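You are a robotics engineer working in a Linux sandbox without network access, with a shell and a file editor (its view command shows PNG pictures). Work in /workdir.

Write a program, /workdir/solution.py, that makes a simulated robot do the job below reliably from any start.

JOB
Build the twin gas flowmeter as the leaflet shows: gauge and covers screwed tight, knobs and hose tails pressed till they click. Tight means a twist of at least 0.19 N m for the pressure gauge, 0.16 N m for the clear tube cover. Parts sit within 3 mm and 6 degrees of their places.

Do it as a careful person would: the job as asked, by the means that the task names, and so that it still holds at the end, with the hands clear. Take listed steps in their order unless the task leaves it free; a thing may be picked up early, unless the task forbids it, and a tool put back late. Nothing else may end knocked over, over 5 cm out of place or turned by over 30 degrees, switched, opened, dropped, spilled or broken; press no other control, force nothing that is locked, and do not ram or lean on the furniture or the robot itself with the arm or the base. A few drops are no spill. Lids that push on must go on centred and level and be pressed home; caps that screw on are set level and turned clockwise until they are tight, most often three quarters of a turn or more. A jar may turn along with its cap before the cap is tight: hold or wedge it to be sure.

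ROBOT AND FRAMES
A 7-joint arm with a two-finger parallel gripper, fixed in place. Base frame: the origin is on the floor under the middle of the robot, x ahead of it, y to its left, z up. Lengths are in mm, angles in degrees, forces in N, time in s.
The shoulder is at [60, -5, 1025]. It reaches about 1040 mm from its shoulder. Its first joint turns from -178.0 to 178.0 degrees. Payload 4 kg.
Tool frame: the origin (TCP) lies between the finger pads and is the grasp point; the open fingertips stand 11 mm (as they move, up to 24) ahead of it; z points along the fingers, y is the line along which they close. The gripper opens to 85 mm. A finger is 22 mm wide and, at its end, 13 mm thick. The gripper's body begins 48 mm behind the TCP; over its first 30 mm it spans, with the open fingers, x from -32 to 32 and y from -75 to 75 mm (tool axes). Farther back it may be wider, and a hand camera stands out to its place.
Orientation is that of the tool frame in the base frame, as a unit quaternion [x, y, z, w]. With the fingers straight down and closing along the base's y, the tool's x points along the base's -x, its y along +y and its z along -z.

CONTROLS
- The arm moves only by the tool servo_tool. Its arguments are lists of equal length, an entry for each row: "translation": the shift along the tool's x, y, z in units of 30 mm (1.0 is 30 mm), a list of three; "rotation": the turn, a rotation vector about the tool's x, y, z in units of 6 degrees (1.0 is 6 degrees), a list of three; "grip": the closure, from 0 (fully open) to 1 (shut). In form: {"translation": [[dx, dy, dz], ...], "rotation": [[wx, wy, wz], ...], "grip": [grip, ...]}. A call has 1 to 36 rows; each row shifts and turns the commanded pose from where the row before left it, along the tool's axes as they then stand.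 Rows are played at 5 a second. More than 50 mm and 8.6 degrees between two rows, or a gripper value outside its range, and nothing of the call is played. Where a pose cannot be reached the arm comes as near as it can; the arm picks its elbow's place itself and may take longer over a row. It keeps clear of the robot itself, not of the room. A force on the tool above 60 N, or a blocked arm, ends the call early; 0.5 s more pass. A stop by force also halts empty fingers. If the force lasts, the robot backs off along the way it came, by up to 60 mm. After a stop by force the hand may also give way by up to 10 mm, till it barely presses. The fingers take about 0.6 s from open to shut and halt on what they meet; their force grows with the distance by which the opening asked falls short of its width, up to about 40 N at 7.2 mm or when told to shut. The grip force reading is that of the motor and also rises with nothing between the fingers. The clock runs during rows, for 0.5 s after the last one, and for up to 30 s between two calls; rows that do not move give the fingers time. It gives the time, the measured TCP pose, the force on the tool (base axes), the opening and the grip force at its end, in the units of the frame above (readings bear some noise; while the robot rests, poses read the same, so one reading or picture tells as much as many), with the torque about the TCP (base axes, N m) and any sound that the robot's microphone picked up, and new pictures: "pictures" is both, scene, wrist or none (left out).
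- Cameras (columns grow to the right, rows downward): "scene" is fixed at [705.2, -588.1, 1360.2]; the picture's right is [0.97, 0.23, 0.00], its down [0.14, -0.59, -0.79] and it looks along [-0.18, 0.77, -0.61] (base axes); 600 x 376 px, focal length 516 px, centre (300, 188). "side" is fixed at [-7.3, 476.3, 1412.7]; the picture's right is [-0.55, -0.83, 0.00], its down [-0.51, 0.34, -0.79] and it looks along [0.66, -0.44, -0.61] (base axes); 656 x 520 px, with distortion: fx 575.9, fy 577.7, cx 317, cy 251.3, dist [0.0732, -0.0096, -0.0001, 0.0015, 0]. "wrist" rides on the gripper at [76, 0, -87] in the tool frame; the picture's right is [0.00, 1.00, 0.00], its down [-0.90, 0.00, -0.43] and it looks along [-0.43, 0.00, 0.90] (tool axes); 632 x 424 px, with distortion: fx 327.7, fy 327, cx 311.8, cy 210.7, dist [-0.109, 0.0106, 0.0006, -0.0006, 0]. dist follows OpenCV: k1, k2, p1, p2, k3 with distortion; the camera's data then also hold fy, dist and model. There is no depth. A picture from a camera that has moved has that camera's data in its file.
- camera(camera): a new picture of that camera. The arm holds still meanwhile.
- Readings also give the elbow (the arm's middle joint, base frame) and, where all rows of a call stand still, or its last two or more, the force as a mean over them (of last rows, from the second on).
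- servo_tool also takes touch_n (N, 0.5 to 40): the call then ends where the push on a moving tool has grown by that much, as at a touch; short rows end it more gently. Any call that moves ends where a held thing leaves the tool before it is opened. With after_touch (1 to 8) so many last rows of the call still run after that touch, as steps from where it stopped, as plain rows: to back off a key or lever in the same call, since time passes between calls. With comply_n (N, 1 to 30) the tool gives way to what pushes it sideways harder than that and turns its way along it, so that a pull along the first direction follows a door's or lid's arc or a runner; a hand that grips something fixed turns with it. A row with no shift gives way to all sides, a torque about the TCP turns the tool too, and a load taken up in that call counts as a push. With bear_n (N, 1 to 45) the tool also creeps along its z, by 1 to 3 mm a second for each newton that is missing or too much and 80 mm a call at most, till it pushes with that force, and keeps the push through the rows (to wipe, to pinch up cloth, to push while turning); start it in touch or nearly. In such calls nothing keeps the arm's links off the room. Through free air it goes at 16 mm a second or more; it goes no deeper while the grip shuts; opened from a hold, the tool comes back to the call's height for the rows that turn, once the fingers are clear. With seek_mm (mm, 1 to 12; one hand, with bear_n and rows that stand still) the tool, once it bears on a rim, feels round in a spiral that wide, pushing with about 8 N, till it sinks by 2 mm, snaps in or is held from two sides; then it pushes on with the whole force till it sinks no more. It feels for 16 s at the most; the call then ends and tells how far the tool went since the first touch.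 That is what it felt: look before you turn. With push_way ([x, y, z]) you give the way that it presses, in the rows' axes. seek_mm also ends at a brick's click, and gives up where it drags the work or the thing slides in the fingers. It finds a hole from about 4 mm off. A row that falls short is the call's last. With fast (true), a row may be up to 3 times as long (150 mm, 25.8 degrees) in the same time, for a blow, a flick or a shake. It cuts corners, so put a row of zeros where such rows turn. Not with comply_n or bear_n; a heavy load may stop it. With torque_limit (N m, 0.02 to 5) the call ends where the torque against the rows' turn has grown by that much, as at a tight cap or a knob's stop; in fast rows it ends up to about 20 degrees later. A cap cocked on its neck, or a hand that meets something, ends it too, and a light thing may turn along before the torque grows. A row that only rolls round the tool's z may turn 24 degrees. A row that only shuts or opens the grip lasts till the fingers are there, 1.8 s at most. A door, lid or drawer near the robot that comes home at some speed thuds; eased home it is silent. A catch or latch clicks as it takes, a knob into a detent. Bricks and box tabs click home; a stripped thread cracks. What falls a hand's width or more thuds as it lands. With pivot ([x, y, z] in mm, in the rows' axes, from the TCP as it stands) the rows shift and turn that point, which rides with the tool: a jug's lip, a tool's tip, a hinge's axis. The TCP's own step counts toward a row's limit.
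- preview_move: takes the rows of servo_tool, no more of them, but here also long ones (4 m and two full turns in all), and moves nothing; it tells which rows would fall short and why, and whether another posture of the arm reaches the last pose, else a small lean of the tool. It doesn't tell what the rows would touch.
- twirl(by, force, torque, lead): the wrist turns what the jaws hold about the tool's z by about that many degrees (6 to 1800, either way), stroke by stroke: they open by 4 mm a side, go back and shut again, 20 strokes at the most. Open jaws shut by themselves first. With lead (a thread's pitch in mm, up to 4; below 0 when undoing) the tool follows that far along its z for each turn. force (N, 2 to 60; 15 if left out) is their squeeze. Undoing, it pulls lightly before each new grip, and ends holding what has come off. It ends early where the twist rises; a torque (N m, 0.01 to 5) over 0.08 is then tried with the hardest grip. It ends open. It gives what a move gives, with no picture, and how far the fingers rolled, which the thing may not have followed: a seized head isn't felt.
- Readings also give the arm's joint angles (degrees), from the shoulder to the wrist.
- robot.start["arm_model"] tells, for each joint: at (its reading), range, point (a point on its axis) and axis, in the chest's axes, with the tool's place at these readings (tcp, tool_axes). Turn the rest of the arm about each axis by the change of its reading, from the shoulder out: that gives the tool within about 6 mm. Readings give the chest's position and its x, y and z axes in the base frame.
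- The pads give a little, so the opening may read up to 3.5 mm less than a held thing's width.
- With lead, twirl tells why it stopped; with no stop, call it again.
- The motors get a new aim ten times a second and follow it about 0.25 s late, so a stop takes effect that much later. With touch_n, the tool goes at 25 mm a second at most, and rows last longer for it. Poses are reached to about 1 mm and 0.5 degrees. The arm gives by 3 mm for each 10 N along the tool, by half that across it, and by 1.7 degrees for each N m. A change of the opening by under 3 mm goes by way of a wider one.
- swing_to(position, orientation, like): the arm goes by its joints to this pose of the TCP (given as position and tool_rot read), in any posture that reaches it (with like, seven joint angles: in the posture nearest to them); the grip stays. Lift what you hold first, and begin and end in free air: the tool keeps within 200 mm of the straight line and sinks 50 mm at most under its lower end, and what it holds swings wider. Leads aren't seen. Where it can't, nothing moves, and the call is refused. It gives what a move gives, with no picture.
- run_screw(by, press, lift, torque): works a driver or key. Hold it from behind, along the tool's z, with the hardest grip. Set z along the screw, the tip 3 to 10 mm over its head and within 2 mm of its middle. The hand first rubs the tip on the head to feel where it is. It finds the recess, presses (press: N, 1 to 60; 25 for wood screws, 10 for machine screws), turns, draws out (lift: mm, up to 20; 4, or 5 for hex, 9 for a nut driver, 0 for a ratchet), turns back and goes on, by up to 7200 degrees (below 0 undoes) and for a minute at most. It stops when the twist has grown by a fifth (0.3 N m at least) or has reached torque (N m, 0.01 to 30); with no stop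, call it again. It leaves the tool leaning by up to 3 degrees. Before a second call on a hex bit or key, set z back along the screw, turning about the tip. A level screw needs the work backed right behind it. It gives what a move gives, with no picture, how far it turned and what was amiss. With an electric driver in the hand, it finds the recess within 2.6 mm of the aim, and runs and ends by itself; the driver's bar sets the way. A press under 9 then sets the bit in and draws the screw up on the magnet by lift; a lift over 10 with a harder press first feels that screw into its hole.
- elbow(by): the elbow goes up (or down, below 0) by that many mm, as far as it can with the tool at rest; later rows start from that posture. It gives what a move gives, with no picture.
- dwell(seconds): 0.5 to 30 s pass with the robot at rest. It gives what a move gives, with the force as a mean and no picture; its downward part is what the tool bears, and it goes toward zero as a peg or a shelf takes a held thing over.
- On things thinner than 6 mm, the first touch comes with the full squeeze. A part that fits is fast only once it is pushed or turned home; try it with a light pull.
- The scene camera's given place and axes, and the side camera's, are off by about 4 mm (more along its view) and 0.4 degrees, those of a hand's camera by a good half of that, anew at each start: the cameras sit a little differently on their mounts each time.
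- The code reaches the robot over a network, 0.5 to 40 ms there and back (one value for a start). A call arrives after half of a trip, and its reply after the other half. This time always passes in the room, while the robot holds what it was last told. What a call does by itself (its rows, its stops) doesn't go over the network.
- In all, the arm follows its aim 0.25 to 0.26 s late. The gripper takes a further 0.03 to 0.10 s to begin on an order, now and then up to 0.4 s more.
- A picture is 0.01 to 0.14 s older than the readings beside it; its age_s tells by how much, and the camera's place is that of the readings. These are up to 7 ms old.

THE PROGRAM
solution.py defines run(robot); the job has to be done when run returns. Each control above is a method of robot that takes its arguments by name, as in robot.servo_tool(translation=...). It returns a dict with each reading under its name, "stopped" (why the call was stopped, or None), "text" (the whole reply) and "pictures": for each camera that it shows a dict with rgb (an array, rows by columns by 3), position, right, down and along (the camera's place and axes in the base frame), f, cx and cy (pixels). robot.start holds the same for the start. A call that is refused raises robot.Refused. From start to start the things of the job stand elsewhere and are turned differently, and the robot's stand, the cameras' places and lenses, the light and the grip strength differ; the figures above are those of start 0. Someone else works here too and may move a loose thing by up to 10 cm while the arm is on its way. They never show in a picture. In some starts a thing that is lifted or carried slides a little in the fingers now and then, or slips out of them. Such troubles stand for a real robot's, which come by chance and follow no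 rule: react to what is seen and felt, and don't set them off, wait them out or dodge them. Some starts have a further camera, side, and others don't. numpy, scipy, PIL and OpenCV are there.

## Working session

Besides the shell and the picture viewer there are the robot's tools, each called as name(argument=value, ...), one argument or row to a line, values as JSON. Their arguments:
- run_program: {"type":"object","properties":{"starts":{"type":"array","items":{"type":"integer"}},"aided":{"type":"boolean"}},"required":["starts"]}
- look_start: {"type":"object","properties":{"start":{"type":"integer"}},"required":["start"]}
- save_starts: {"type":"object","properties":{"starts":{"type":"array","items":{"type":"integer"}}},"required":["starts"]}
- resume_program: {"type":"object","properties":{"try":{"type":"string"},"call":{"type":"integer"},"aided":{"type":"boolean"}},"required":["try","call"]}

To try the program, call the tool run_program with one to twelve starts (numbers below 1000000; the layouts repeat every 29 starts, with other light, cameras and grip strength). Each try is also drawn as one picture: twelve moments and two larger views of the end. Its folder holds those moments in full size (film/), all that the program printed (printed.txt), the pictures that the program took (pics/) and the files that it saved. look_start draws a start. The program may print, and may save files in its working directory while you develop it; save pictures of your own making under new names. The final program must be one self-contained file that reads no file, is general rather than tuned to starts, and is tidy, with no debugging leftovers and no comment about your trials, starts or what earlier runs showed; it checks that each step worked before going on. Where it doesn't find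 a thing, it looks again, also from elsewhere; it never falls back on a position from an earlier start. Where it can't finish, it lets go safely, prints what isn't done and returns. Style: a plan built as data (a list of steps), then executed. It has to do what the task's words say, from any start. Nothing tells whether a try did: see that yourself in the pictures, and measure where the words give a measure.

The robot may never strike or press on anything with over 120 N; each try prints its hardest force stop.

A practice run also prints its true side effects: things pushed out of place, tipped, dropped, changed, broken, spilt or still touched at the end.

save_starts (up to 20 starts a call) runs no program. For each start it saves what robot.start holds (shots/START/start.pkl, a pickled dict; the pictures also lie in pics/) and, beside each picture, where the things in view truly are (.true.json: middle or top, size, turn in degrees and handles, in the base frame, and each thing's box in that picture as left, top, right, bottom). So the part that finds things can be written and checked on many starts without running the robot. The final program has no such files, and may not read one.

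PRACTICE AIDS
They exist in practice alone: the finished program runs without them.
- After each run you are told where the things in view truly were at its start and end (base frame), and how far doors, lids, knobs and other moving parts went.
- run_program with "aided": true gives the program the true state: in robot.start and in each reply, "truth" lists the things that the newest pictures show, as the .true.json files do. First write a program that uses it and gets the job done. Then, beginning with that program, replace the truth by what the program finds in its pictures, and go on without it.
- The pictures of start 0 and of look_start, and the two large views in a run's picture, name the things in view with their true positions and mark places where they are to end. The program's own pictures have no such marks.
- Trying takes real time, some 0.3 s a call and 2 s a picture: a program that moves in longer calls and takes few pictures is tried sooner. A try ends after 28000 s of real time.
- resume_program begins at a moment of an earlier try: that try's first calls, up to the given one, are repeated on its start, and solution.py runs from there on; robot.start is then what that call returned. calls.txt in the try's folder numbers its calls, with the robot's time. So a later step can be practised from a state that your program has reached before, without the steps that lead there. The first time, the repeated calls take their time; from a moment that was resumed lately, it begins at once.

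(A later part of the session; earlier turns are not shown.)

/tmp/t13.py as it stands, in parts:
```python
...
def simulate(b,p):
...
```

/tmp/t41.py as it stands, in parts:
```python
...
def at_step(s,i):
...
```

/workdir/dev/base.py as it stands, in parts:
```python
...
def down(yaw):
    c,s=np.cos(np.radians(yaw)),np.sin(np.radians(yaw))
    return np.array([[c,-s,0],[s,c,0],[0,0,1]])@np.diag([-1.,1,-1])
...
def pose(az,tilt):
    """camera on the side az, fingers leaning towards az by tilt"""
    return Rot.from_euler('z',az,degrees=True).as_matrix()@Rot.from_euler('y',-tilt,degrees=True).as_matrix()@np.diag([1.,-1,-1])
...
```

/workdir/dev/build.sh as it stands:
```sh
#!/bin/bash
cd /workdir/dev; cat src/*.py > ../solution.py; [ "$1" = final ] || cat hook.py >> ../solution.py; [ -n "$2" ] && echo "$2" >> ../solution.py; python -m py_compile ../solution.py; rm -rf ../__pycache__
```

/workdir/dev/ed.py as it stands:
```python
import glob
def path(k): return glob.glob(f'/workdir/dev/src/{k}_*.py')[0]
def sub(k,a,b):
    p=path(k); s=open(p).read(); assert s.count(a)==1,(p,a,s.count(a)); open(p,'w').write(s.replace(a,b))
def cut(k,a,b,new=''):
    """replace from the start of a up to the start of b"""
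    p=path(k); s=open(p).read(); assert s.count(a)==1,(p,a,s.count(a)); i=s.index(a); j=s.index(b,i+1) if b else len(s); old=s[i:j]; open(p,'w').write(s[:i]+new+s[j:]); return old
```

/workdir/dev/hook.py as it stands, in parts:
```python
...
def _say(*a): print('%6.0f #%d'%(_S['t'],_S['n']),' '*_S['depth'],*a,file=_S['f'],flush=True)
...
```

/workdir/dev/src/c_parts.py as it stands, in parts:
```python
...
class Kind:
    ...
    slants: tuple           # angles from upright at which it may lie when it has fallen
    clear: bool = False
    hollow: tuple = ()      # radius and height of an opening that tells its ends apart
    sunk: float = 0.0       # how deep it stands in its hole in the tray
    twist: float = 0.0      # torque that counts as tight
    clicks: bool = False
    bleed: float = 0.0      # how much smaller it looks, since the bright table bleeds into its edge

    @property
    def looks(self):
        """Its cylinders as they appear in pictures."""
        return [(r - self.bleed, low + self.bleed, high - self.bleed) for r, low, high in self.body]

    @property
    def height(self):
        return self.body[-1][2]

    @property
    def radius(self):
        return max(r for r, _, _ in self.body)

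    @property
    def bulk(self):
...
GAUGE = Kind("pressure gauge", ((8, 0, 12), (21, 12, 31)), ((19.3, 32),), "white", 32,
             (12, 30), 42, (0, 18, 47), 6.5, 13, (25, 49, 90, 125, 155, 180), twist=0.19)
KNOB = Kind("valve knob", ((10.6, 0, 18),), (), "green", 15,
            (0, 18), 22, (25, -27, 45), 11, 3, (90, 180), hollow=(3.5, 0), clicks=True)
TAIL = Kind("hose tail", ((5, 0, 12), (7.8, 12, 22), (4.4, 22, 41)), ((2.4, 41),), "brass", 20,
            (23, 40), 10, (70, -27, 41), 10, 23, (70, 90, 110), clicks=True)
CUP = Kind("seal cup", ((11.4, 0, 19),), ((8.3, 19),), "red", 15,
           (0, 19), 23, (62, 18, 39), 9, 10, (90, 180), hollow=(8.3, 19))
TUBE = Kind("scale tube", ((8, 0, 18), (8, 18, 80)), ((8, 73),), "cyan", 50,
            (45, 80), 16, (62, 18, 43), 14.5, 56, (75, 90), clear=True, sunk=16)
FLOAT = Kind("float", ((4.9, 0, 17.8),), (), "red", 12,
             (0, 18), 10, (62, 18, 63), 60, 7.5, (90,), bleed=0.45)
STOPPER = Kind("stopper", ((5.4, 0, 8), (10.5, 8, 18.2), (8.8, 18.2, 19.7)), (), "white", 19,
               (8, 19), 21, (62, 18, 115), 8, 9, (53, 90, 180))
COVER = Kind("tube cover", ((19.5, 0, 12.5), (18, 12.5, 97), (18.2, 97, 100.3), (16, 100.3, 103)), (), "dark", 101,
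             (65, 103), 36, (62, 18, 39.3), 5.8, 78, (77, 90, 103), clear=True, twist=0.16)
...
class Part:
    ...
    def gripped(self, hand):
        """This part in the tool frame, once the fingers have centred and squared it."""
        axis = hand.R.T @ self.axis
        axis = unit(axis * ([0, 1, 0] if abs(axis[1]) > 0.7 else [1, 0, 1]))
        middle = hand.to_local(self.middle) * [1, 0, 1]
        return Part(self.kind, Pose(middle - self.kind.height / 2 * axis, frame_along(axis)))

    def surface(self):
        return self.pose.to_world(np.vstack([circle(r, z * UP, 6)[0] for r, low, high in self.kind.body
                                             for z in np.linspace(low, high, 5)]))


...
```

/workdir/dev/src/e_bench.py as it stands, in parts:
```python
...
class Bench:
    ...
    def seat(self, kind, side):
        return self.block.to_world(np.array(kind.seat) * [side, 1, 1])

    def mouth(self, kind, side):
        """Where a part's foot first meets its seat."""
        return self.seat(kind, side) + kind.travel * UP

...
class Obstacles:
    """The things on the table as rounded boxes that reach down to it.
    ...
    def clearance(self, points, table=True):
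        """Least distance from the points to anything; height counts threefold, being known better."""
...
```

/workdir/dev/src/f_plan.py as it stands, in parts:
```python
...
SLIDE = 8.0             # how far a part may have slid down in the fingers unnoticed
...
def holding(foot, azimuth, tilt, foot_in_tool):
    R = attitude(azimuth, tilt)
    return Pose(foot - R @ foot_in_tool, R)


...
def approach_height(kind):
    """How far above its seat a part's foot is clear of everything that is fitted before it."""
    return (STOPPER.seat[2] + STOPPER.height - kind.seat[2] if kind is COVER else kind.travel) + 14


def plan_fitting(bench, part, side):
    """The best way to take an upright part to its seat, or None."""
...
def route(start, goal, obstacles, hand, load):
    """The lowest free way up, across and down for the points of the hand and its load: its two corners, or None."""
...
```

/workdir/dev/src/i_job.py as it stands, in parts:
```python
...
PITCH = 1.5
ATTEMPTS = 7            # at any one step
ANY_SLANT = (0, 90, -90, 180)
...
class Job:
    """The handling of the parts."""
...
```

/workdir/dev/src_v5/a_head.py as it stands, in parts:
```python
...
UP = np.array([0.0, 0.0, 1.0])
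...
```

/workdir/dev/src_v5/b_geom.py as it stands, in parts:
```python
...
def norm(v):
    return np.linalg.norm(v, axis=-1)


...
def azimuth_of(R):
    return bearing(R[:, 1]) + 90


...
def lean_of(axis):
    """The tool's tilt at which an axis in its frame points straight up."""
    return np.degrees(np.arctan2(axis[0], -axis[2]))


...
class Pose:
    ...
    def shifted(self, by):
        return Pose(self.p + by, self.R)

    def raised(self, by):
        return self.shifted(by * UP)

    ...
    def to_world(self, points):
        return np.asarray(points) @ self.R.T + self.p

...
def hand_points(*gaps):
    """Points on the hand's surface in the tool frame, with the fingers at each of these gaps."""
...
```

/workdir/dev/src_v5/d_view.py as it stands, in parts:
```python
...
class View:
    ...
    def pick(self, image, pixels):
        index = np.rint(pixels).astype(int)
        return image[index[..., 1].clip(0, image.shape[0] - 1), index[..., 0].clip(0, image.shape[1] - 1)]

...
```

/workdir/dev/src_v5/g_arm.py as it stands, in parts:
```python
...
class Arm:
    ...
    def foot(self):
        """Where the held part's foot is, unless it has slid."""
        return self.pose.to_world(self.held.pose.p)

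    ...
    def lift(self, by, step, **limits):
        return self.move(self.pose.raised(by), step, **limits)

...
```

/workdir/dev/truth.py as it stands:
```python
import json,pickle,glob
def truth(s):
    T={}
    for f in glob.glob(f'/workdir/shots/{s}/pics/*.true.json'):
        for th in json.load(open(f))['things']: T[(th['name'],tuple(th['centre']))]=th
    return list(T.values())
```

```bash
cd /workdir/dev; for s in 1 8 14 20 24 25; do echo == $s; ./lg 031_start$s "COCK|inspect (cup|tail|knob|stopper) .*s([6-9]|[0-9][0-9]) |set_out|turn_over" 130; done; ./lg 031_start8 . 150 | awk '/sight <cover/{f=1} /take_stock/{if(f)exit} f' | cut -c1-150 | head -120
```

```text
== 1
 380 #203 COCKING valve knob 14.202292421937994
 786 #414 COCKING seal cup -19.51614853744025
 866 #455 COCKING seal cup 16.683905292159782
== 8
 458 #248 COCKING hose tail 15.955585948233768
 475 #263 inspect tail -1 => <tail [657. 119. 807.] s18 err[0.9 0.4 0.4] t16> (1s)
 519 #297 inspect tail -1 => <tail [656. 119. 807.] s16 err[0.4 0.4 0.] t16> (1s)
 564 #322 set_out <tail [657. 119. 807.] s15 err[76.5 -73. 47.] t0> [0] 2.5 => <tail [580. 192. 760.] s0 err[0. -0.3 0.5] t0> (11s
 564 #322 turn_over <tail [657. 119. 807.] s15 err[76.5 -73. 47.] t0> => <tail [580. 192. 760.] s0 err[0. -0.3 0.5] t0> (11s)
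 674 #399 COCKING seal cup 17.60027989923556
 720 #432 COCKING seal cup 18.075217679362236
== 14
 429 #235 set_out <knob [642. 260. 769.] s0 err[-72.4 268.5 -25.] t0> [0] 2.5 => <knob [460. 505. 749.] s0 err[0.7 0.1 0.] t0> (15
 429 #235 turn_over <knob [642. 260. 769.] s0 err[-72.4 268.5 -25.] t0> => <knob [460. 505. 749.] s0 err[0.7 0.1 0.] t0> (15s)
 518 #286 COCKING hose tail -16.4298790282497
 533 #301 inspect tail -1 => <tail [691. -49. 807.] s15 err[-0.8 -0. 0.3] t14> (1s)
 584 #334 inspect tail -1 => <tail [693. -49. 806.] s17 err[0.8 0.4 -0.6] t14> (1s)
 639 #365 set_out <tail [691. -49. 806.] s15 err[135.4 -72.2 46.4] t0> [0] 2.5 => <tail [557. 22. 760.] s0 err[1.1 -0.6 0.5] t0> (
 639 #365 turn_over <tail [691. -49. 806.] s15 err[135.4 -72.2 46.4] t0> => <tail [557. 22. 760.] s0 err[1.1 -0.6 0.5] t0> (10s)
 779 #453 COCKING seal cup 22.798446989641917
 826 #485 COCKING seal cup 16.490851231422937
 983 #590 set_out <float [538. 420. 749.] s0 err[-0.6 0. -0.1] t0> [0] 2.5 (7s)
 983 #590 set_out <float [538. 420. 749.] s0 err[-0.6 0. -0.1] t0> [90 -90] 2.5 (1s)
 983 #590 set_out <float [538. 420. 749.] s0 err[-0.6 0. -0.1] t0> [0 90 -90 180] 0.8 (46s)
 1052 #615 set_out <cover [502. 388. 812.] s0 err[41.9 -114.6 20.5] t0> [0] 2.5 => <cover [461. 503. 792.] s0 err[0.7 0. 0.5] t0> 
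 1052 #615 turn_over <cover [502. 388. 812.] s0 err[41.9 -114.6 20.5] t0> => <cover [461. 503. 792.] s0 err[0.7 0. 0.5] t0> (13s)
 1052 #615 turn_over <float [538. 420. 749.] s0 err[-0.6 0. -0.1] t0> => <float [538. 420. 749.] s0 err[-0.6 0. -0.1] t0> (106s)
== 20
 397 #223 COCKING hose tail 17.231498712457178
 438 #244 inspect tail -1 => <tail [732. 157. 808.] s18 err[0.4 -0.4 -0.4] t18> (1s)
 508 #284 inspect tail -1 => <tail [732. 157. 808.] s19 err[0.2 0.1 -0.3] t18> (1s)
 558 #311 set_out <tail [732. 157. 808.] s18 err[55.8 -107.7 47.7] t0> [0] 2.5 => <tail [676. 265. 760.] s0 err[0.2 0.2 0.5] t0> (
 558 #311 turn_over <tail [732. 157. 808.] s18 err[55.8 -107.7 47.7] t0> => <tail [676. 265. 760.] s0 err[0.2 0.2 0.5] t0> (9s)
 666 #387 COCKING seal cup 18.949780082046306
 719 #422 COCKING seal cup -23.868246434552464
== 24
 340 #173 COCKING valve knob 14.112731099842204
 584 #307 COCKING seal cup 20.319990008584803
 607 #323 inspect cup -1 => <cup [704. 60. 793.] s17 err[0.1 -0.6 -0.4] t17> (1s)
 657 #358 inspect cup -1 => <cup [704. 61. 792.] s17 err[-0.2 -0.2 -0.6] t17> (1s)
 705 #384 set_out <cup [704. 61. 792.] s16 err[52.8 -106.1 42.5] t0> [0] 2.5 => <cup [651. 167. 750.] s0 err[0.2 0.4 -0.5] t0> (12
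 705 #384 turn_over <cup [704. 61. 792.] s16 err[52.8 -106.1 42.5] t0> => <cup [651. 167. 750.] s0 err[0.2 0.4 -0.5] t0> (12s)
 778 #431 COCKING seal cup -16.133674777703934
 804 #448 inspect cup 1 => <cup [829. 47. 792.] s17 err[-0.5 -0.9 -0.1] t11> (1s)
 853 #482 inspect cup 1 => <cup [830. 48. 792.] s12 err[0.2 -0.1 0.2] t11> (1s)
 904 #511 set_out <cup [830. 48. 792.] s12 err[125. -12.5 3.1] t0> [0] 2.5 => <cup [724. 168. 750.] s0 err[0.2 -0. -0.5] t0> (5s)
 904 #511 turn_over <cup [830. 48. 792.] s12 err[125. -12.5 3.1] t0> => <cup [724. 168. 750.] s0 err[0.2 -0. -0.5] t0> (5s)
== 25
 456 #261 COCKING valve knob 12.71343835597953
 774 #420 COCKING seal cup 16.88823787201327
 825 #444 inspect cup -1 => <cup [950. 27. 793.] s25 err[0.6 0.5 0.1] t24> (1s)
 886 #481 inspect cup -1 => <cup [949. 28. 794.] s26 err[0.4 0.5 0.6] t24> (1s)
 929 #511 set_out <cup [950. 28. 794.] s27 err[277.4 -20.4 43.6] t0> [0] 2.5 => <cup [673. 49. 750.] s0 err[-0.1 0.6 -0.5] t0> (2s
 929 #511 turn_over <cup [950. 28. 794.] s27 err[277.4 -20.4 43.6] t0> => <cup [673. 49. 750.] s0 err[-0.1 0.6 -0.5] t0> (2s)
 1096 #604 COCKING seal cup 17.739008159838626
 1135 #623 inspect cup 1 => <cup [828. 47. 792.] s21 err[1.2 0.4 -0.] t17> (1s)
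 1197 #660 inspect cup 1 => <cup [828. 48. 792.] s24 err[1.2 1. 0.] t17> (1s)
 1197 #660 set_out <cup [828. 48. 792.] s24 err[1.2 1. 0.] t17> [0] 2.5 (2s)
 1197 #660 set_out <cup [828. 48. 792.] s24 err[1.2 1. 0.] t17> [90 -90] 2.5
 1245 #687 set_out <cup [829. 49. 792.] s25 err[-122.4 21.8 3.] t0> [0 90 -90 180] 0.8 => <cup [673. 48. 750.] s0 err[0.1 -0.4 -0.
 1245 #687 turn_over <cup [829. 49. 792.] s25 err[-122.4 21.8 3.] t0> => <cup [673. 48. 750.] s0 err[0.1 -0.4 -0.5] t0> (11s)
 1021 #632 sight <cover [404. 494. 812.] s0 err[-0.6 -0.7 0.5] t0> .. m0.87
 1023 #633 tcp [406.7 497.2 896.] az55 F [-0.1, -0.8, 0.8] Tz -0.02 gap 49.4 q [-14 12 62 -7] 
 1024 #634 tcp [407.6 498.4 898.6] az55 F [-0.2, 0.0, 0.6] Tz 0.03 gap 49.4 q [-14 11 62 -7] 
 1026 #635 tcp [408.9 497.3 874.9] az55 F [0.2, 0.0, 0.0] Tz -0.01 gap 49.4 q [-14 12 59 -7] 
 1028 #636 tcp [406.6 498.1 867.6] az55 F [-0.3, 0.2, -1.0] Tz 0.01 gap 49.4 q [-14 12 58 -8] 
 1028 #637 tcp [406.6 498.8 864.] az55 F [-0.1, 0.4, 0.3] Tz 0.05 gap 49.4 q [-14 12 57 -8] 
 1029 #638 tcp [406.9 497.9 861.3] az55 F [0.2, 0.1, 0.2] Tz -0.01 gap 49.4 q [-14 12 57 -8] 
 1031 #639 tcp [407. 497.9 861.3] az55 F [0.7, -0.4, -0.6] Tz 0.0 gap 34.9 q [-14 12 57 -8] 
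 1031 #639 take <cover [404. 494. 812.] s0 err[-0.6 -0.7 0.5] t0> => T(P[407. 498. 862.] az55 t5 > P[699. 90. 881.] az8 t5 w36+13 [-150 150]) (2s)
 1039 #643 carry P[699. 90. 990.] az8 t5
 1039 #643 bring cover -1 => T(P[407. 498. 862.] az55 t5 > P[699. 90. 881.] az8 t5 w36+13 [-150 150]) (3s)
 1043 #645 foot [695. 92.3 860.4] az8 F [0.3, 1.9, 0.1] Tz 0.02 [0.26, -0.07] gap 35.5 q [-4 2 75 -1] STOP 3
 1046 #647 foot [694.9 92. 859.8] az8 F [1.2, 1.8, 0.1] Tz -0.01 [0.16, -0.07] gap 35.5 q [-3 2 75 -1] STOP 6
 1050 #649 foot [695.4 93.5 848.7] az8 F [0.7, 1.5, -0.8] Tz -0.02 [0.25, -0.16] gap 35.5 q [-3 2 73 -1] STOP 9
 1053 #651 foot [695.4 92.3 848.4] az8 F [0.1, 2.1, -1.3] Tz 0.03 [0.28, 0.0] gap 35.5 q [-3 2 74 -1] STOP 5
 1056 #653 foot [695.6 92.7 847.5] az8 F [0.8, 1.7, -1.4] Tz -0.01 [0.3, -0.13] gap 35.5 q [-3 2 73 -1] STOP 5
 1060 #655 foot [695.2 90.6 832.7] az8 F [1.5, 0.8, -0.2] Tz 0.01 [0.12, -0.16] gap 35.5 q [-3 3 71 -1] STOP 11
 1063 #657 foot [695.6 91.2 826.3] az8 F [0.2, 1.1, -0.8] Tz 0.0 [0.11, -0.14] gap 35.5 q [-3 3 70 -1] STOP 8
 1066 #659 foot [696.1 90. 824.4] az8 F [0.0, 0.5, -0.4] Tz 0.01 [0.09, -0.06] gap 35.5 q [-3 3 70 -1] STOP 6
 1069 #661 foot [695.7 88.9 823.8] az8 F [-0.6, -0.3, -0.3] Tz 0.01 [0.02, -0.05] gap 35.5 q [-3 3 70 -1] STOP 5
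 1072 #663 foot [695.6 91.2 823.4] az8 F [-0.1, 0.2, -0.2] Tz -0.04 [0.06, -0.02] gap 35.5 q [-3 3 70 -1] STOP 6
 1076 #665 foot [696. 90.7 823.1] az8 F [0.7, 0.0, 0.6] Tz 0.02 [0.03, -0.01] gap 35.5 q [-3 3 70 -1] STOP 6
 1078 #667 foot [695.7 90.1 823.2] az8 F [-0.4, 0.9, 0.3] Tz -0.01 [0.01, -0.01] gap 35.5 q [-3 2 69 -1] STOP 5
 1081 #669 foot [695.4 89.9 823.1] az8 F [1.6, -0.1, 0.1] Tz 0.02 [0.03, -0.15] gap 35.5 q [-3 3 70 -1] STOP 5
 1084 #671 foot [695.9 89.8 822.6] az8 F [-0.4, 0.5, 0.3] Tz -0.02 [0.04, -0.09] gap 35.5 q [-3 3 70 -1] STOP 5
 1087 #673 foot [696. 88.5 822.8] az8 F [0.9, -0.2, 0.3] Tz 0.0 [0.01, -0.05] gap 35.5 q [-3 3 70 -1] STOP 5
 1089 #674 /screw_on/start_thread SETBACK the tube cover does not catch its thread
 1092 #676 foot [695.3 88.3 859.3] az8 F [0.6, 0.0, -0.2] Tz 0.01 gap 35.5 q [-3 2 76 -1] 
 1092 #677 foot [694.8 88.4 890.8] az8 F [1.0, -0.6, -1.0] Tz -0.04 gap 35.5 q [-3 2 81 -1] 
 1095 #678 foot [604.4 240.9 894.5] az24 F [0.4, -0.4, -0.2] Tz 0.03 gap 35.5 q [-7 4 75 -2] 
 1096 #679 foot [603.9 239.3 891.7] az24 F [0.0, -0.1, -0.1] Tz -0.02 gap 35.5 q [-7 4 75 -2] 
 1098 #680 foot [604.1 241.4 762.1] az24 F [0.1, 0.1, 1.3] Tz 0.01 gap 35.5 q [-6 6 55 -4] 
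 1098 #680 carry P[608. 242. 861.] az24 t5
 1099 #681 foot [603.9 241.2 762.1] az24 F [0.2, 0.1, 0.0] Tz 0.0 [0.08, 0.01] gap 35.5 q [-6 5 55 -4] STOP 2
 1100 #682 tcp [608.1 242.1 863.6] az24 F [1.3, -1.1, 0.1] Tz -0.01 gap 48.7 q [-6 5 55 -3] 
 1102 #683 tcp [606.3 242.1 893.3] az24 F [-0.3, 0.5, -0.1] Tz -0.03 gap 48.7 q [-6 5 59 -3] 
 1102 #683 put_down P[608. 242. 841.] az24 t5 => <cover [604. 241. 814.] s0 err[111.9 -64.7 2.6] t0>
 1105 #685 empty_hand
 1115 #690 . swing tcp [611.9 -109.3 1070.3] az84 F [-0.1, -1.1, -0.3] Tz 0.01 gap 85.2 q [-2 -13 96 101] 
```

```bash
cd /workdir/dev; grep -n "SLIDE\|approach_height\|route(" src/*.py | cut -c1-190; sed -n 1,40p /tmp/t4.py
```

```text
src/f_plan.py:7:SLIDE = 8.0             # how far a part may have slid down in the fingers unnoticed
src/f_plan.py:105:def approach_height(kind):
src/f_plan.py:114:    headroom, points = approach_height(kind), hand_points(kind.width + RELEASE_PLAY)
src/f_plan.py:281:def route(start, goal, obstacles, hand, load):
src/f_plan.py:284:        return obstacles.clearance(np.vstack([pose.to_world(hand), pose.to_world(load) - SLIDE * UP]))
src/g_arm.py:88:        corners = route(self.pose, goal, obstacles, hand, self.held.surface() if self.held else np.zeros((0, 3)))
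src/i_job.py:49:        self.arm.lift(8 + SLIDE + self.arm.held.kind.sunk, 6)
src/i_job.py:61:        self.carry(place.raised(12 + SLIDE))
src/i_job.py:115:                    self.carry(self.presenting(seat + approach_height(kind) * UP, transfer.place))
src/i_job.py:210:            if arm.foot[2] < mouth[2] + SLIDE + 2:
src/i_job.py:215:            if not arm.move(arm.pose.shifted(way + 6 * UP), 2, touch_n=4) and arm.foot[2] < mouth[2] + SLIDE + 2:
from t13 import *
from truth import truth
def bench_of(s):
    T=truth(s); tu=[t for t in T if 'scale' in t['name']]; R=turn('z',tu[0]['yaw']); c=lifted(np.mean([t['centre'][:2] for t in tu],0),740.)+R@OFF
    b=Bench(true_block(T),Pose(c,R@turn('z',ROT)))
    for t in T:
        if t['name'] in NAMES:
            k=NAMES[t['name']]; ax=UP if t['tilt']==0 else -UP if t['tilt']>150 else heading(t['yaw']); xy=np.array(t['centre'][:2])
            b.parts.append(Part(k,resting(k,ax,xy,b.ground(xy)-k.sunk,k.height/2)))
    b.note_table(); return b
b=bench_load('015_start9'); T=truth(9); tu=[t for t in T if 'scale' in t['name']]; R=turn('z',tu[0]['yaw'])
OFF=R.T@(b.tray.p-lifted(np.mean([t['centre'][:2] for t in tu],0),740.)); ROT=90*round((bearing(b.tray.R[:,0])-tu[0]['yaw'])/90)
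if __name__=='__main__':
  for s in map(int,sys.argv[1:]):
    b=bench_of(s); o=[]; t0=time.time()
    for st in PLAN[1:]:
        if not b.loose(st.kind): o.append('none'); continue
        p=max(b.loose(st.kind), key=lambda p: p.upright * 500 + norm(p.pose.p - b.seat(st.kind, -st.side)) - norm(p.pose.p - b.seat(st.kind, st.side)))
        if not(p.upright and plan_fitting(b,p,st.side)):
            r=simulate(b,p); o.append(st.kind.name[-5:]+':'+re.sub(r'az-?\d+ ','',r)+('' if plan_fitting(b,p,st.side) else ' NOFIT'))
        p.pose=Pose(b.seat(st.kind,st.side),np.eye(3)); p.side=st.side
    print(s,*o,'%.0fs'%(time.time()-t0),flush=True)
```

```bash
cd /workdir/dev; cat > /tmp/t53.py <<'EOF'
from t41 import *
import inspect as I
for s in eval(sys.argv[1]):
    o=[]
    for i in range(15):
        b,p,st=at_step(s,i)
        if p is None: continue
        tr=plan_fitting(b,p,st.side) if p.upright else None
        if not tr:
            r=simulate(b,p); tr=plan_fitting(b,p,st.side)
            if not tr: o.append('NOFIT%d'%i); continue
        b.parts.remove(p); held=p.gripped(tr.pick); goal=holding(b.seat(p.kind,st.side)+approach_height(p.kind)*UP,azimuth_of(tr.place.R),lean_of(held.axis),held.pose.p)
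        c=route(tr.pick.raised(16+p.kind.sunk),goal,Obstacles(b),hand_points(round(p.kind.width)),held.surface() if 'load' in I.signature(route).parameters else held)
        if c is None: o.append('NOROUTE%d'%i); continue
        d=max(norm((c[1].p-goal.p)[:2]),norm((c[0].p-tr.pick.p)[:2]))
        o.append('%d%s'%(round(lean_of(tr.place.R[2])),'(in%.0f)'%d if d>.5 else ''))
    print(s,*o,flush=True)
EOF
(timeout 560 python /tmp/t53.py "range(0,15)" > /tmp/o1.txt 2>&1 & timeout 560 python /tmp/t53.py "range(15,29)" > /tmp/o2.txt 2>&1; wait); cat /tmp/o1.txt /tmp/o2.txt > /tmp/before.txt; cat /tmp/before.txt
```

```text
0 0 0 0 15 5 0 0 5 0 5 0 10 0 10 0
1 20 20 10 25 0 25 5 30 10 30 10 30 10 35 15
2 0 0 0 0 0 0 0 5 0 20 0 10 0 5 0
3 10 5 10 15 10 5 15 5 20 15 20 0 20 10 25
4 0 0 0 0 10 0 0 0 0 0 0 0 5 0 10
5 0 5 0 0 10 0 10 0 10 0 10 0 10 0 15
6 0 10 0 15 0 10 0 10 0 15 0 15 15 20 0
7 30 25 20 10 35 10 30 10 35 10 35 15 35 15 35
8 0 0 0 10 0 0 0 0 0 0 0 5 0 5 0
9 20 25 10 25 10 40 15 35 15 30 15 30 15 40 25
10 5 10 5 15 0 15 0 15 0 20 0 15 0 20 5
11 0 0 10 0 10 0 0 0 0 45 5 5 5 0 10
12 5 5 0 25 5 0 10 0 15 5 10 15 15 10 20
13 20 5 10 10 15 10 25 10 25 10 25 10 25 15 35
15 0 5 5 5 25 0 0 5 5 0 15 0 15 5 10
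16 20 25 20 30 20 20 10 25 15 25 15 25 15 30 20
17 0 5 0 15 0 10 0 15 0 15 0 15 0 20 0
18 5 0 10 0 20 0 NOFIT6 5 20 5 20 0 20 5 25
19 5 0 10 10 0 10 0 10 0 20 15 15 0 20 5
20 0 0 0 5 0 5 0 5 0 5 5 5 0 10 0
21 0 5 15 10 0 5 0 10 0 10 0 10 5 15 0
22 0 0 0 0 10 0 10 0 10 0 45 0 20 0 15
23 0 5 0 20 0 0 0 0 5 5 5 0 10 0 10
24 10 0 10 0 20 0 20 0 20 0 20 0 20 5 30
25 30 35 45 40 20 40 20 40 15 40 20 40 20 45 30
26 0 0 0 0 5 0 10 0 0 15 5 0 0 0 5
27 5 0 0 5 10 10 15 5 15 20 25 5 40 10 25
28 0 5 0 5 0 0 0 0 0 0 0 5 10 0 0
```

```bash
cd /workdir/dev; cat > /tmp/e5.py <<'EOF'
import sys; sys.path.insert(0,'/workdir/dev')
from ed import *
sub('c','''    @property
    def count(self):''','''    @property
    def slack(self):
        """How far it can slide down in the fingers and still be held."""
        return self.height - self.pad_floor

    @property
    def count(self):''')
sub('f','''SLIDE = 8.0             # how far a part may have slid down in the fingers unnoticed
''','')
sub('f','''    """How far above its seat a part's foot is clear of everything that is fitted before it."""
    return (STOPPER.seat[2] + STOPPER.height - kind.seat[2] if kind is COVER else kind.travel) + 14
''','''    """How far above its seat a part's foot is clear of everything fitted before it, even if it has slid down."""
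    top = STOPPER.seat[2] + STOPPER.height - kind.seat[2] if kind is COVER else kind.travel
    return top + max(14, kind.slack + 3)
''')
sub('f','''def route(start, goal, obstacles, hand, load):
    """The lowest free way up, across and down for the points of the hand and its load: its two corners, or None."""
    def room(pose):
        return obstacles.clearance(np.vstack([pose.to_world(hand), pose.to_world(load) - SLIDE * UP]))
''','''def route(start, goal, obstacles, hand, held):
    """The lowest free way up, across and down for the hand's points and a held part: its two corners, or None."""
    load, slack = (held.surface(), held.kind.slack) if held else (np.zeros((0, 3)), 0)

    def room(pose):
        return obstacles.clearance(np.vstack([pose.to_world(hand), pose.to_world(load) - slack * UP]))
''')
sub('g','''hand, self.held.surface() if self.held else np.zeros((0, 3)))''','''hand, self.held)''')
sub('i','''self.arm.lift(8 + SLIDE + self.arm.held.kind.sunk, 6)''','''self.arm.lift(16 + self.arm.held.kind.sunk, 6)''')
sub('i','''place.raised(12 + SLIDE)''','''place.raised(12 + self.arm.held.kind.slack)''')
sub('i','''            if arm.foot[2] < mouth[2] + SLIDE + 2:''','''            if arm.foot[2] < mouth[2] + SLIDE:''')
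sub('i','''touch_n=4) and arm.foot[2] < mouth[2] + SLIDE + 2:''','''touch_n=4) and arm.foot[2] < mouth[2] + SLIDE:''')
sub('i','''ATTEMPTS = 7 ''','''SLIDE = 10.0            # a part that has slid further than this in the fingers is not turned
ATTEMPTS = 7 ''')
EOF
python /tmp/e5.py; awk 'length>120' src/*.py; (timeout 560 python /tmp/t53.py "range(0,15)" > /tmp/o1.txt 2>&1 & timeout 560 python /tmp/t53.py "range(15,29)" > /tmp/o2.txt 2>&1; wait); cat /tmp/o1.txt /tmp/o2.txt > /tmp/after.txt; diff /tmp/before.txt /tmp/after.txt | grep '>'
```

```text
> 3 10 5 10 15 10 5 15 5 20 15 20 0 20 15 25
> 5 0 5 0 0 10 0 10 0 10 0 10 0 10 0 20
> 6 0 10 0 15 0 10 0 15 0 15 0 15 15 20 0
> 7 30 25 20 10 35 10 30 15 35 10 35 15 35 20 40
> 10 5 10 5 15 0 15 0 15 0 20 0 15 0 25 10
> 11 0 0 10 0 10 0 0 0 5 45 5 5 5 0 10
> 12 5 5 0 25 5 0 10 5 15 5 10 15 15 10 20
> 13 20 5 10 10 20 10 25 10 25 10 25 10 25 15 35
> 14 0 0 5 35 10 0 10 0 5 5 5 0 45 0 10
> 15 0 5 5 5 25 0 0 5 5 0 15 0 15 10 10
> 19 5 0 10 10 0 10 0 15 0 20 15 15 0 20 10
> 20 0 0 0 5 0 5 0 5 0 5 5 5 0 15 0
> 21 0 5 15 15 0 5 0 10 0 10 0 10 5 15 0
> 23 0 5 0 20 0 0 0 0 5 5 5 0 10 0 15
> 25 30 35 45 40(in1) 20 40 20 40 15(in1) 40 20 40 20 45 30
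> 28 0 5 0 5 0 0 0 0 0 0 0 5 10 5 0
```

```bash
cd /workdir/dev; cat > slid.py <<'EOF'
import os as _os
_rng=np.random.default_rng(int.from_bytes(_os.urandom(4),'little'))
_todo=[COVER,TUBE]+[[GAUGE,TAIL,KNOB,CUP,STOPPER,FLOAT][i] for i in _rng.permutation(6)[:2]]
_take=Job.take
def _slid(j,part,plan):
    kind=part.kind
    if kind not in _todo or not part.upright: return _take(j,part,plan)
    d=(kind.slack-3.5)*_rng.uniform(.7,1)
    def plan2():
        t=plan()
        if t: t.pick=t.pick.raised(d)
        return t
    try: t=_take(j,part,plan2)
    except Setback: _todo.remove(kind); raise
    if t:
        _todo.remove(kind); h=j.arm.held; j.arm.held=Part(kind,h.pose.shifted(j.arm.pose.R.T@(d*UP))); _say('SLID',kind.name,round(d,1))
    return t
Job.take=_slid
EOF
./build.sh dev "$(cat slid.py)"
```

```text
(no output)
```

run_program(
  starts=[8,9,11,19,25,27],
  aided=true,
)

```text
start 8: the program ran to its end; ended at 2379 s after 1417 calls; force stops 0; side effects: none; picture: runs/032_start8/film.png
truly, at the start (base frame, mm): gas block middle [650.0, 44.0, 768.0], turned -122.0 degrees; rubber seal cup middle [363.0, 451.0, 769.0], turned 25.0 degrees; scale tube middle [453.0, 446.0, 784.0], turned -48.0 degrees; red float middle [462.0, 188.0, 749.0], turned 126.0 degrees; white tube stopper middle [251.0, 479.0, 750.0], turned 68.0 degrees; rubber seal cup middle [400.0, 254.0, 769.0], turned -29.0 degrees; scale tube middle [496.0, 399.0, 784.0], turned -48.0 degrees; red float middle [644.0, 227.0, 749.0], turned -7.0 degrees; white tube stopper middle [582.0, 442.0, 750.0], turned -164.0 degrees; pressure gauge middle [336.0, 297.0, 776.0], turned -48.0 degrees; clear tube cover middle [405.0, 495.0, 811.0], turned -48.0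 degrees; green valve knob middle [272.0, 404.0, 769.0], turned -73.0 degrees; brass hose tail middle [206.0, 312.0, 760.0], turned 147.0 degrees; clear tube cover middle [492.0, 306.0, 811.0], turned 150.0 degrees; green valve knob middle [313.0, 374.0, 769.0], turned -138.0 degrees; brass hose tail middle [727.0, 248.0, 760.0], turned 123.0 degrees
truly, at the end (base frame, mm): gas block middle [651.0, 44.0, 768.0], turned -122.0 degrees; rubber seal cup middle [695.0, 90.0, 788.0], turned 1.0 degrees; scale tube middle [694.0, 90.0, 823.0], turned -133.0 degrees; red float middle [629.0, -15.0, 812.0], turned 144.0 degrees; white tube stopper middle [628.0, -16.0, 865.0], turned 79.0 degrees; rubber seal cup middle [628.0, -16.0, 788.0], turned -67.0 degrees; scale tube middle [628.0, -16.0, 823.0], turned -95.0 degrees; red float middle [694.0, 91.0, 812.0], turned -25.0 degrees; white tube stopper middle [694.0, 90.0, 865.0], turned 165.0 degrees; pressure gauge middle [662.0, 37.0, 803.0], turned -84.0 degrees; clear tube cover middle [695.0, 90.0, 831.0], turned -89.0 degrees; green valve knob middle [611.0, 40.0, 794.0], turned -131.0 degrees; brass hose tail middle [587.0, 2.0, 802.0], turned -31.0 degrees; clear tube cover middle [629.0, -15.0, 831.0], turned 116.0 degrees; green valve knob middle [637.0, 82.0, 794.0], turned 144.0 degrees; brass hose tail middle [661.0, 120.0, 802.0], turned 115.0 degrees
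press the right hose tail till it clicks: the hose tail slipped out of the fingers
stand the left scale tube in its cup: the scale tube does not go in
put the stopper on the right tube: the stopper slipped out of the fingers
put the stopper on the right tube: the stopper is no longer where it was
put the stopper on the right tube: the stopper slipped out of the fingers
put the stopper on the right tube: the stopper slipped out of the fingers
screw the left tube cover tight: the tube cover does not catch its thread
The flowmeter is built.

start 9: the program ran to its end; ended at 2366 s after 1219 calls; force stops 0; side effects: none; picture: runs/032_start9/film.png
truly, at the start (base frame, mm): gas block middle [808.0, 169.0, 768.0], turned -116.0 degrees; rubber seal cup middle [558.0, 289.0, 769.0], turned 126.0 degrees; scale tube middle [599.0, 445.0, 784.0], turned -47.0 degrees; red float middle [711.0, 314.0, 749.0], turned -8.0 degrees; white tube stopper middle [763.0, 388.0, 750.0], turned -73.0 degrees; rubber seal cup middle [556.0, 376.0, 769.0], turned 154.0 degrees; scale tube middle [642.0, 398.0, 784.0], turned -47.0 degrees; red float middle [321.0, 300.0, 749.0], turned -123.0 degrees; white tube stopper middle [512.0, 160.0, 750.0], turned -11.0 degrees; pressure gauge middle [483.0, 295.0, 776.0], turned -47.0 degrees; clear tube cover middle [514.0, 442.0, 811.0], turned -154.0 degrees; green valve knob middle [406.0, 369.0, 769.0], turned -47.0 degrees; brass hose tail middle [330.0, 434.0, 760.0], turned -101.0 degrees; clear tube cover middle [611.0, 337.0, 811.0], turned 23.0 degrees; green valve knob middle [551.0, 212.0, 769.0], turned -47.0 degrees; brass hose tail middle [697.0, 58.0, 760.0], turned -6.0 degrees
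truly, at the end (base frame, mm): gas block middle [808.0, 169.0, 768.0], turned -116.0 degrees; rubber seal cup middle [793.0, 108.0, 788.0], turned 59.0 degrees; scale tube middle [849.0, 219.0, 823.0], turned -121.0 degrees; red float middle [849.0, 219.0, 812.0], turned 118.0 degrees; white tube stopper middle [849.0, 219.0, 865.0], turned -57.0 degrees; rubber seal cup middle [849.0, 219.0, 788.0], turned 64.0 degrees; scale tube middle [793.0, 108.0, 823.0], turned 38.0 degrees; red float middle [793.0, 108.0, 812.0], turned -54.0 degrees; white tube stopper middle [793.0, 108.0, 865.0], turned 82.0 degrees; pressure gauge middle [820.0, 163.0, 803.0], turned 9.0 degrees; clear tube cover middle [848.0, 218.0, 831.0], turned -104.0 degrees; green valve knob middle [791.0, 205.0, 794.0], turned 156.0 degrees; brass hose tail middle [811.0, 245.0, 802.0], turned -66.0 degrees; clear tube cover middle [793.0, 107.0, 831.0], turned 54.0 degrees; green valve knob middle [769.0, 160.0, 794.0], turned -104.0 degrees; brass hose tail middle [749.0, 120.0, 802.0], turned -2.0 degrees
stand the left scale tube in its cup: the scale tube does not go in
screw the left tube cover tight: the tube cover does not catch its thread
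The flowmeter is built.

start 11: the program ran to its end; ended at 1985 s after 1168 calls; force stops 0; side effects: none; picture: runs/032_start11/film.png
truly, at the start (base frame, mm): gas block middle [660.0, 61.0, 768.0], turned 9.0 degrees; rubber seal cup middle [302.0, 360.0, 769.0], turned 122.0 degrees; scale tube middle [453.0, 461.0, 784.0], turned -45.0 degrees; red float middle [508.0, 256.0, 749.0], turned 58.0 degrees; white tube stopper middle [445.0, 539.0, 750.0], turned 5.0 degrees; rubber seal cup middle [339.0, 388.0, 769.0], turned -61.0 degrees; scale tube middle [499.0, 416.0, 784.0], turned -45.0 degrees; red float middle [349.0, 583.0, 749.0], turned -98.0 degrees; white tube stopper middle [658.0, 294.0, 750.0], turned -10.0 degrees; pressure gauge middle [345.0, 305.0, 776.0], turned -45.0 degrees; clear tube cover middle [361.0, 482.0, 811.0], turned 56.0 degrees; green valve knob middle [420.0, 426.0, 769.0], turned 149.0 degrees; brass hose tail middle [227.0, 280.0, 760.0], turned 81.0 degrees; clear tube cover middle [525.0, 341.0, 811.0], turned -145.0 degrees; green valve knob middle [415.0, 294.0, 769.0], turned 109.0 degrees; brass hose tail middle [744.0, 259.0, 760.0], turned -34.0 degrees
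truly, at the end (base frame, mm): gas block middle [660.0, 61.0, 768.0], turned 9.0 degrees; rubber seal cup middle [597.0, 64.0, 788.0], turned 57.0 degrees; scale tube middle [597.0, 63.0, 823.0], turned -92.0 degrees; red float middle [720.0, 85.0, 812.0], turned -77.0 degrees; white tube stopper middle [597.0, 63.0, 865.0], turned -27.0 degrees; rubber seal cup middle [720.0, 84.0, 788.0], turned -109.0 degrees; scale tube middle [720.0, 84.0, 823.0], turned -96.0 degrees; red float middle [596.0, 63.0, 812.0], turned -174.0 degrees; white tube stopper middle [720.0, 84.0, 865.0], turned -29.0 degrees; pressure gauge middle [658.0, 74.0, 803.0], turned -79.0 degrees; clear tube cover middle [719.0, 83.0, 831.0], turned 11.0 degrees; green valve knob middle [690.0, 33.0, 794.0], turned 37.0 degrees; brass hose tail middle [596.0, 19.0, 802.0], turned 22.0 degrees; clear tube cover middle [597.0, 64.0, 831.0], turned -170.0 degrees; green valve knob middle [640.0, 26.0, 794.0], turned 87.0 degrees; brass hose tail middle [734.0, 40.0, 802.0], turned -51.0 degrees
drop the left float into its tube: the fingers did not close on the float
screw the left tube cover tight: the tube cover does not catch its thread
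The flowmeter is built.

start 19: the program ran to its end; ended at 1892 s after 1066 calls; force stops 0; side effects: none; picture: runs/032_start19/film.png
truly, at the start (base frame, mm): gas block middle [730.0, 42.0, 768.0], turned -119.0 degrees; rubber seal cup middle [539.0, 141.0, 769.0], turned -92.0 degrees; scale tube middle [587.0, 378.0, 784.0], turned -45.0 degrees; red float middle [747.0, 317.0, 749.0], turned -97.0 degrees; white tube stopper middle [325.0, 283.0, 750.0], turned 171.0 degrees; rubber seal cup middle [682.0, 307.0, 769.0], turned -102.0 degrees; scale tube middle [632.0, 332.0, 784.0], turned -45.0 degrees; red float middle [759.0, 284.0, 749.0], turned 37.0 degrees; white tube stopper middle [388.0, 196.0, 750.0], turned -26.0 degrees; pressure gauge middle [477.0, 223.0, 776.0], turned -45.0 degrees; clear tube cover middle [469.0, 320.0, 811.0], turned -9.0 degrees; green valve knob middle [447.0, 257.0, 769.0], turned 122.0 degrees; brass hose tail middle [567.0, 56.0, 760.0], turned -173.0 degrees; clear tube cover middle [546.0, 431.0, 811.0], turned 72.0 degrees; green valve knob middle [632.0, 257.0, 769.0], turned -11.0 degrees; brass hose tail middle [318.0, 238.0, 760.0], turned 43.0 degrees
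truly, at the end (base frame, mm): gas block middle [731.0, 43.0, 768.0], turned -119.0 degrees; rubber seal cup middle [712.0, -18.0, 788.0], turned -112.0 degrees; scale tube middle [771.0, 90.0, 823.0], turned -119.0 degrees; red float middle [712.0, -19.0, 812.0], turned -134.0 degrees; white tube stopper middle [771.0, 90.0, 865.0], turned 26.0 degrees; rubber seal cup middle [772.0, 90.0, 788.0], turned -90.0 degrees; scale tube middle [711.0, -18.0, 823.0], turned -121.0 degrees; red float middle [770.0, 90.0, 812.0], turned 47.0 degrees; white tube stopper middle [712.0, -18.0, 865.0], turned -59.0 degrees; pressure gauge middle [742.0, 36.0, 803.0], turned 15.0 degrees; clear tube cover middle [712.0, -18.0, 831.0], turned -40.0 degrees; green valve knob middle [691.0, 36.0, 794.0], turned 21.0 degrees; brass hose tail middle [669.0, -3.0, 802.0], turned -179.0 degrees; clear tube cover middle [772.0, 90.0, 831.0], turned 39.0 degrees; green valve knob middle [715.0, 80.0, 794.0], turned -59.0 degrees; brass hose tail middle [737.0, 119.0, 802.0], turned -110.0 degrees
stand the left scale tube in its cup: the scale tube does not go in
put the stopper on the left tube: the fingers did not close on the stopper
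screw the left tube cover tight: the tube cover does not catch its thread
The flowmeter is built.

start 25: the program ran to its end; ended at 3467 s after 1727 calls; force stops 0; side effects: none; picture: runs/032_start25/film.png
truly, at the start (base frame, mm): gas block middle [892.0, 50.0, 768.0], turned 170.0 degrees; rubber seal cup middle [516.0, 283.0, 769.0], turned 136.0 degrees; scale tube middle [622.0, 334.0, 784.0], turned -48.0 degrees; red float middle [515.0, 446.0, 749.0], turned 142.0 degrees; white tube stopper middle [776.0, 297.0, 750.0], turned -171.0 degrees; rubber seal cup middle [679.0, 204.0, 769.0], turned -129.0 degrees; scale tube middle [664.0, 286.0, 784.0], turned -48.0 degrees; red float middle [457.0, 371.0, 749.0], turned 62.0 degrees; white tube stopper middle [709.0, -27.0, 750.0], turned -51.0 degrees; pressure gauge middle [504.0, 185.0, 776.0], turned -48.0 degrees; clear tube cover middle [574.0, 382.0, 811.0], turned -48.0 degrees; green valve knob middle [632.0, 226.0, 769.0], turned -116.0 degrees; brass hose tail middle [435.0, 395.0, 760.0], turned 6.0 degrees; clear tube cover middle [570.0, 296.0, 811.0], turned 52.0 degrees; green valve knob middle [595.0, 145.0, 769.0], turned -103.0 degrees; brass hose tail middle [430.0, 147.0, 760.0], turned -6.0 degrees
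truly, at the end (base frame, mm): gas block middle [892.0, 50.0, 768.0], turned 170.0 degrees; rubber seal cup middle [828.0, 48.0, 788.0], turned 167.0 degrees; scale tube middle [828.0, 48.0, 823.0], turned -121.0 degrees; red float middle [950.0, 26.0, 812.0], turned 166.0 degrees; white tube stopper middle [950.0, 26.0, 865.0], turned -152.0 degrees; rubber seal cup middle [951.0, 26.0, 788.0], turned 146.0 degrees; scale tube middle [951.0, 26.0, 823.0], turned -119.0 degrees; red float middle [829.0, 48.0, 812.0], turned -64.0 degrees; white tube stopper middle [828.0, 48.0, 865.0], turned -1.0 degrees; pressure gauge middle [890.0, 37.0, 803.0], turned -1.0 degrees; clear tube cover middle [951.0, 26.0, 831.0], turned -5.0 degrees; green valve knob middle [922.0, 77.0, 794.0], turned -171.0 degrees; brass hose tail middle [966.0, 69.0, 802.0], turned 49.0 degrees; clear tube cover middle [829.0, 47.0, 831.0], turned 64.0 degrees; green valve knob middle [873.0, 85.0, 794.0], turned 119.0 degrees; brass hose tail middle [828.0, 93.0, 802.0], turned 70.0 degrees
press the left hose tail till it clicks: the hose tail slipped out of the fingers
press the left hose tail till it clicks: the hose tail does not sit in its place
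stand the left scale tube in its cup: the scale tube does not sit in its place
stand the left scale tube in its cup: not in sight: scale tube
stand the left scale tube in its cup: not in sight: scale tube
put the stopper on the left tube: the fingers did not close on the stopper
screw the left tube cover tight: the tube cover does not catch its thread
The flowmeter is built.

start 27: the program ran to its end; ended at 2292 s after 1251 calls; force stops 0; side effects: none; picture: runs/032_start27/film.png
truly, at the start (base frame, mm): gas block middle [738.0, 115.0, 768.0], turned -46.0 degrees; rubber seal cup middle [554.0, 212.0, 769.0], turned -53.0 degrees; scale tube middle [622.0, 413.0, 784.0], turned -45.0 degrees; red float middle [716.0, 407.0, 749.0], turned -2.0 degrees; white tube stopper middle [802.0, 324.0, 750.0], turned 94.0 degrees; rubber seal cup middle [650.0, 284.0, 769.0], turned -163.0 degrees; scale tube middle [667.0, 368.0, 784.0], turned -45.0 degrees; red float middle [724.0, 451.0, 749.0], turned 154.0 degrees; white tube stopper middle [349.0, 304.0, 750.0], turned 5.0 degrees; pressure gauge middle [513.0, 258.0, 776.0], turned -45.0 degrees; clear tube cover middle [563.0, 460.0, 811.0], turned -36.0 degrees; green valve knob middle [483.0, 335.0, 769.0], turned 58.0 degrees; brass hose tail middle [512.0, 529.0, 760.0], turned 20.0 degrees; clear tube cover middle [696.0, 318.0, 811.0], turned -7.0 degrees; green valve knob middle [560.0, 280.0, 769.0], turned 4.0 degrees; brass hose tail middle [636.0, 24.0, 760.0], turned -126.0 degrees
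truly, at the end (base frame, mm): gas block middle [738.0, 115.0, 768.0], turned -46.0 degrees; rubber seal cup middle [791.0, 80.0, 788.0], turned -9.0 degrees; scale tube middle [791.0, 80.0, 823.0], turned -114.0 degrees; red float middle [704.0, 169.0, 812.0], turned -6.0 degrees; white tube stopper middle [791.0, 80.0, 865.0], turned -8.0 degrees; rubber seal cup middle [705.0, 170.0, 788.0], turned -172.0 degrees; scale tube middle [705.0, 170.0, 823.0], turned -2.0 degrees; red float middle [791.0, 80.0, 812.0], turned 142.0 degrees; white tube stopper middle [705.0, 170.0, 865.0], turned 94.0 degrees; pressure gauge middle [748.0, 125.0, 803.0], turned -57.0 degrees; clear tube cover middle [705.0, 169.0, 831.0], turned -44.0 degrees; green valve knob middle [698.0, 111.0, 794.0], turned 30.0 degrees; brass hose tail middle [667.0, 144.0, 802.0], turned 29.0 degrees; clear tube cover middle [791.0, 80.0, 831.0], turned -4.0 degrees; green valve knob middle [733.0, 75.0, 794.0], turned 11.0 degrees; brass hose tail middle [764.0, 43.0, 802.0], turned -139.0 degrees
stand the left scale tube in its cup: the scale tube does not go in
stand the right scale tube in its cup: the scale tube is no longer where it was
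stand the right scale tube in its cup: the scale tube is no longer where it was
stand the right scale tube in its cup: the scale tube is no longer where it was
stand the right scale tube in its cup: the scale tube is no longer where it was
screw the left tube cover tight: the tube cover does not catch its thread
The flowmeter is built.
```

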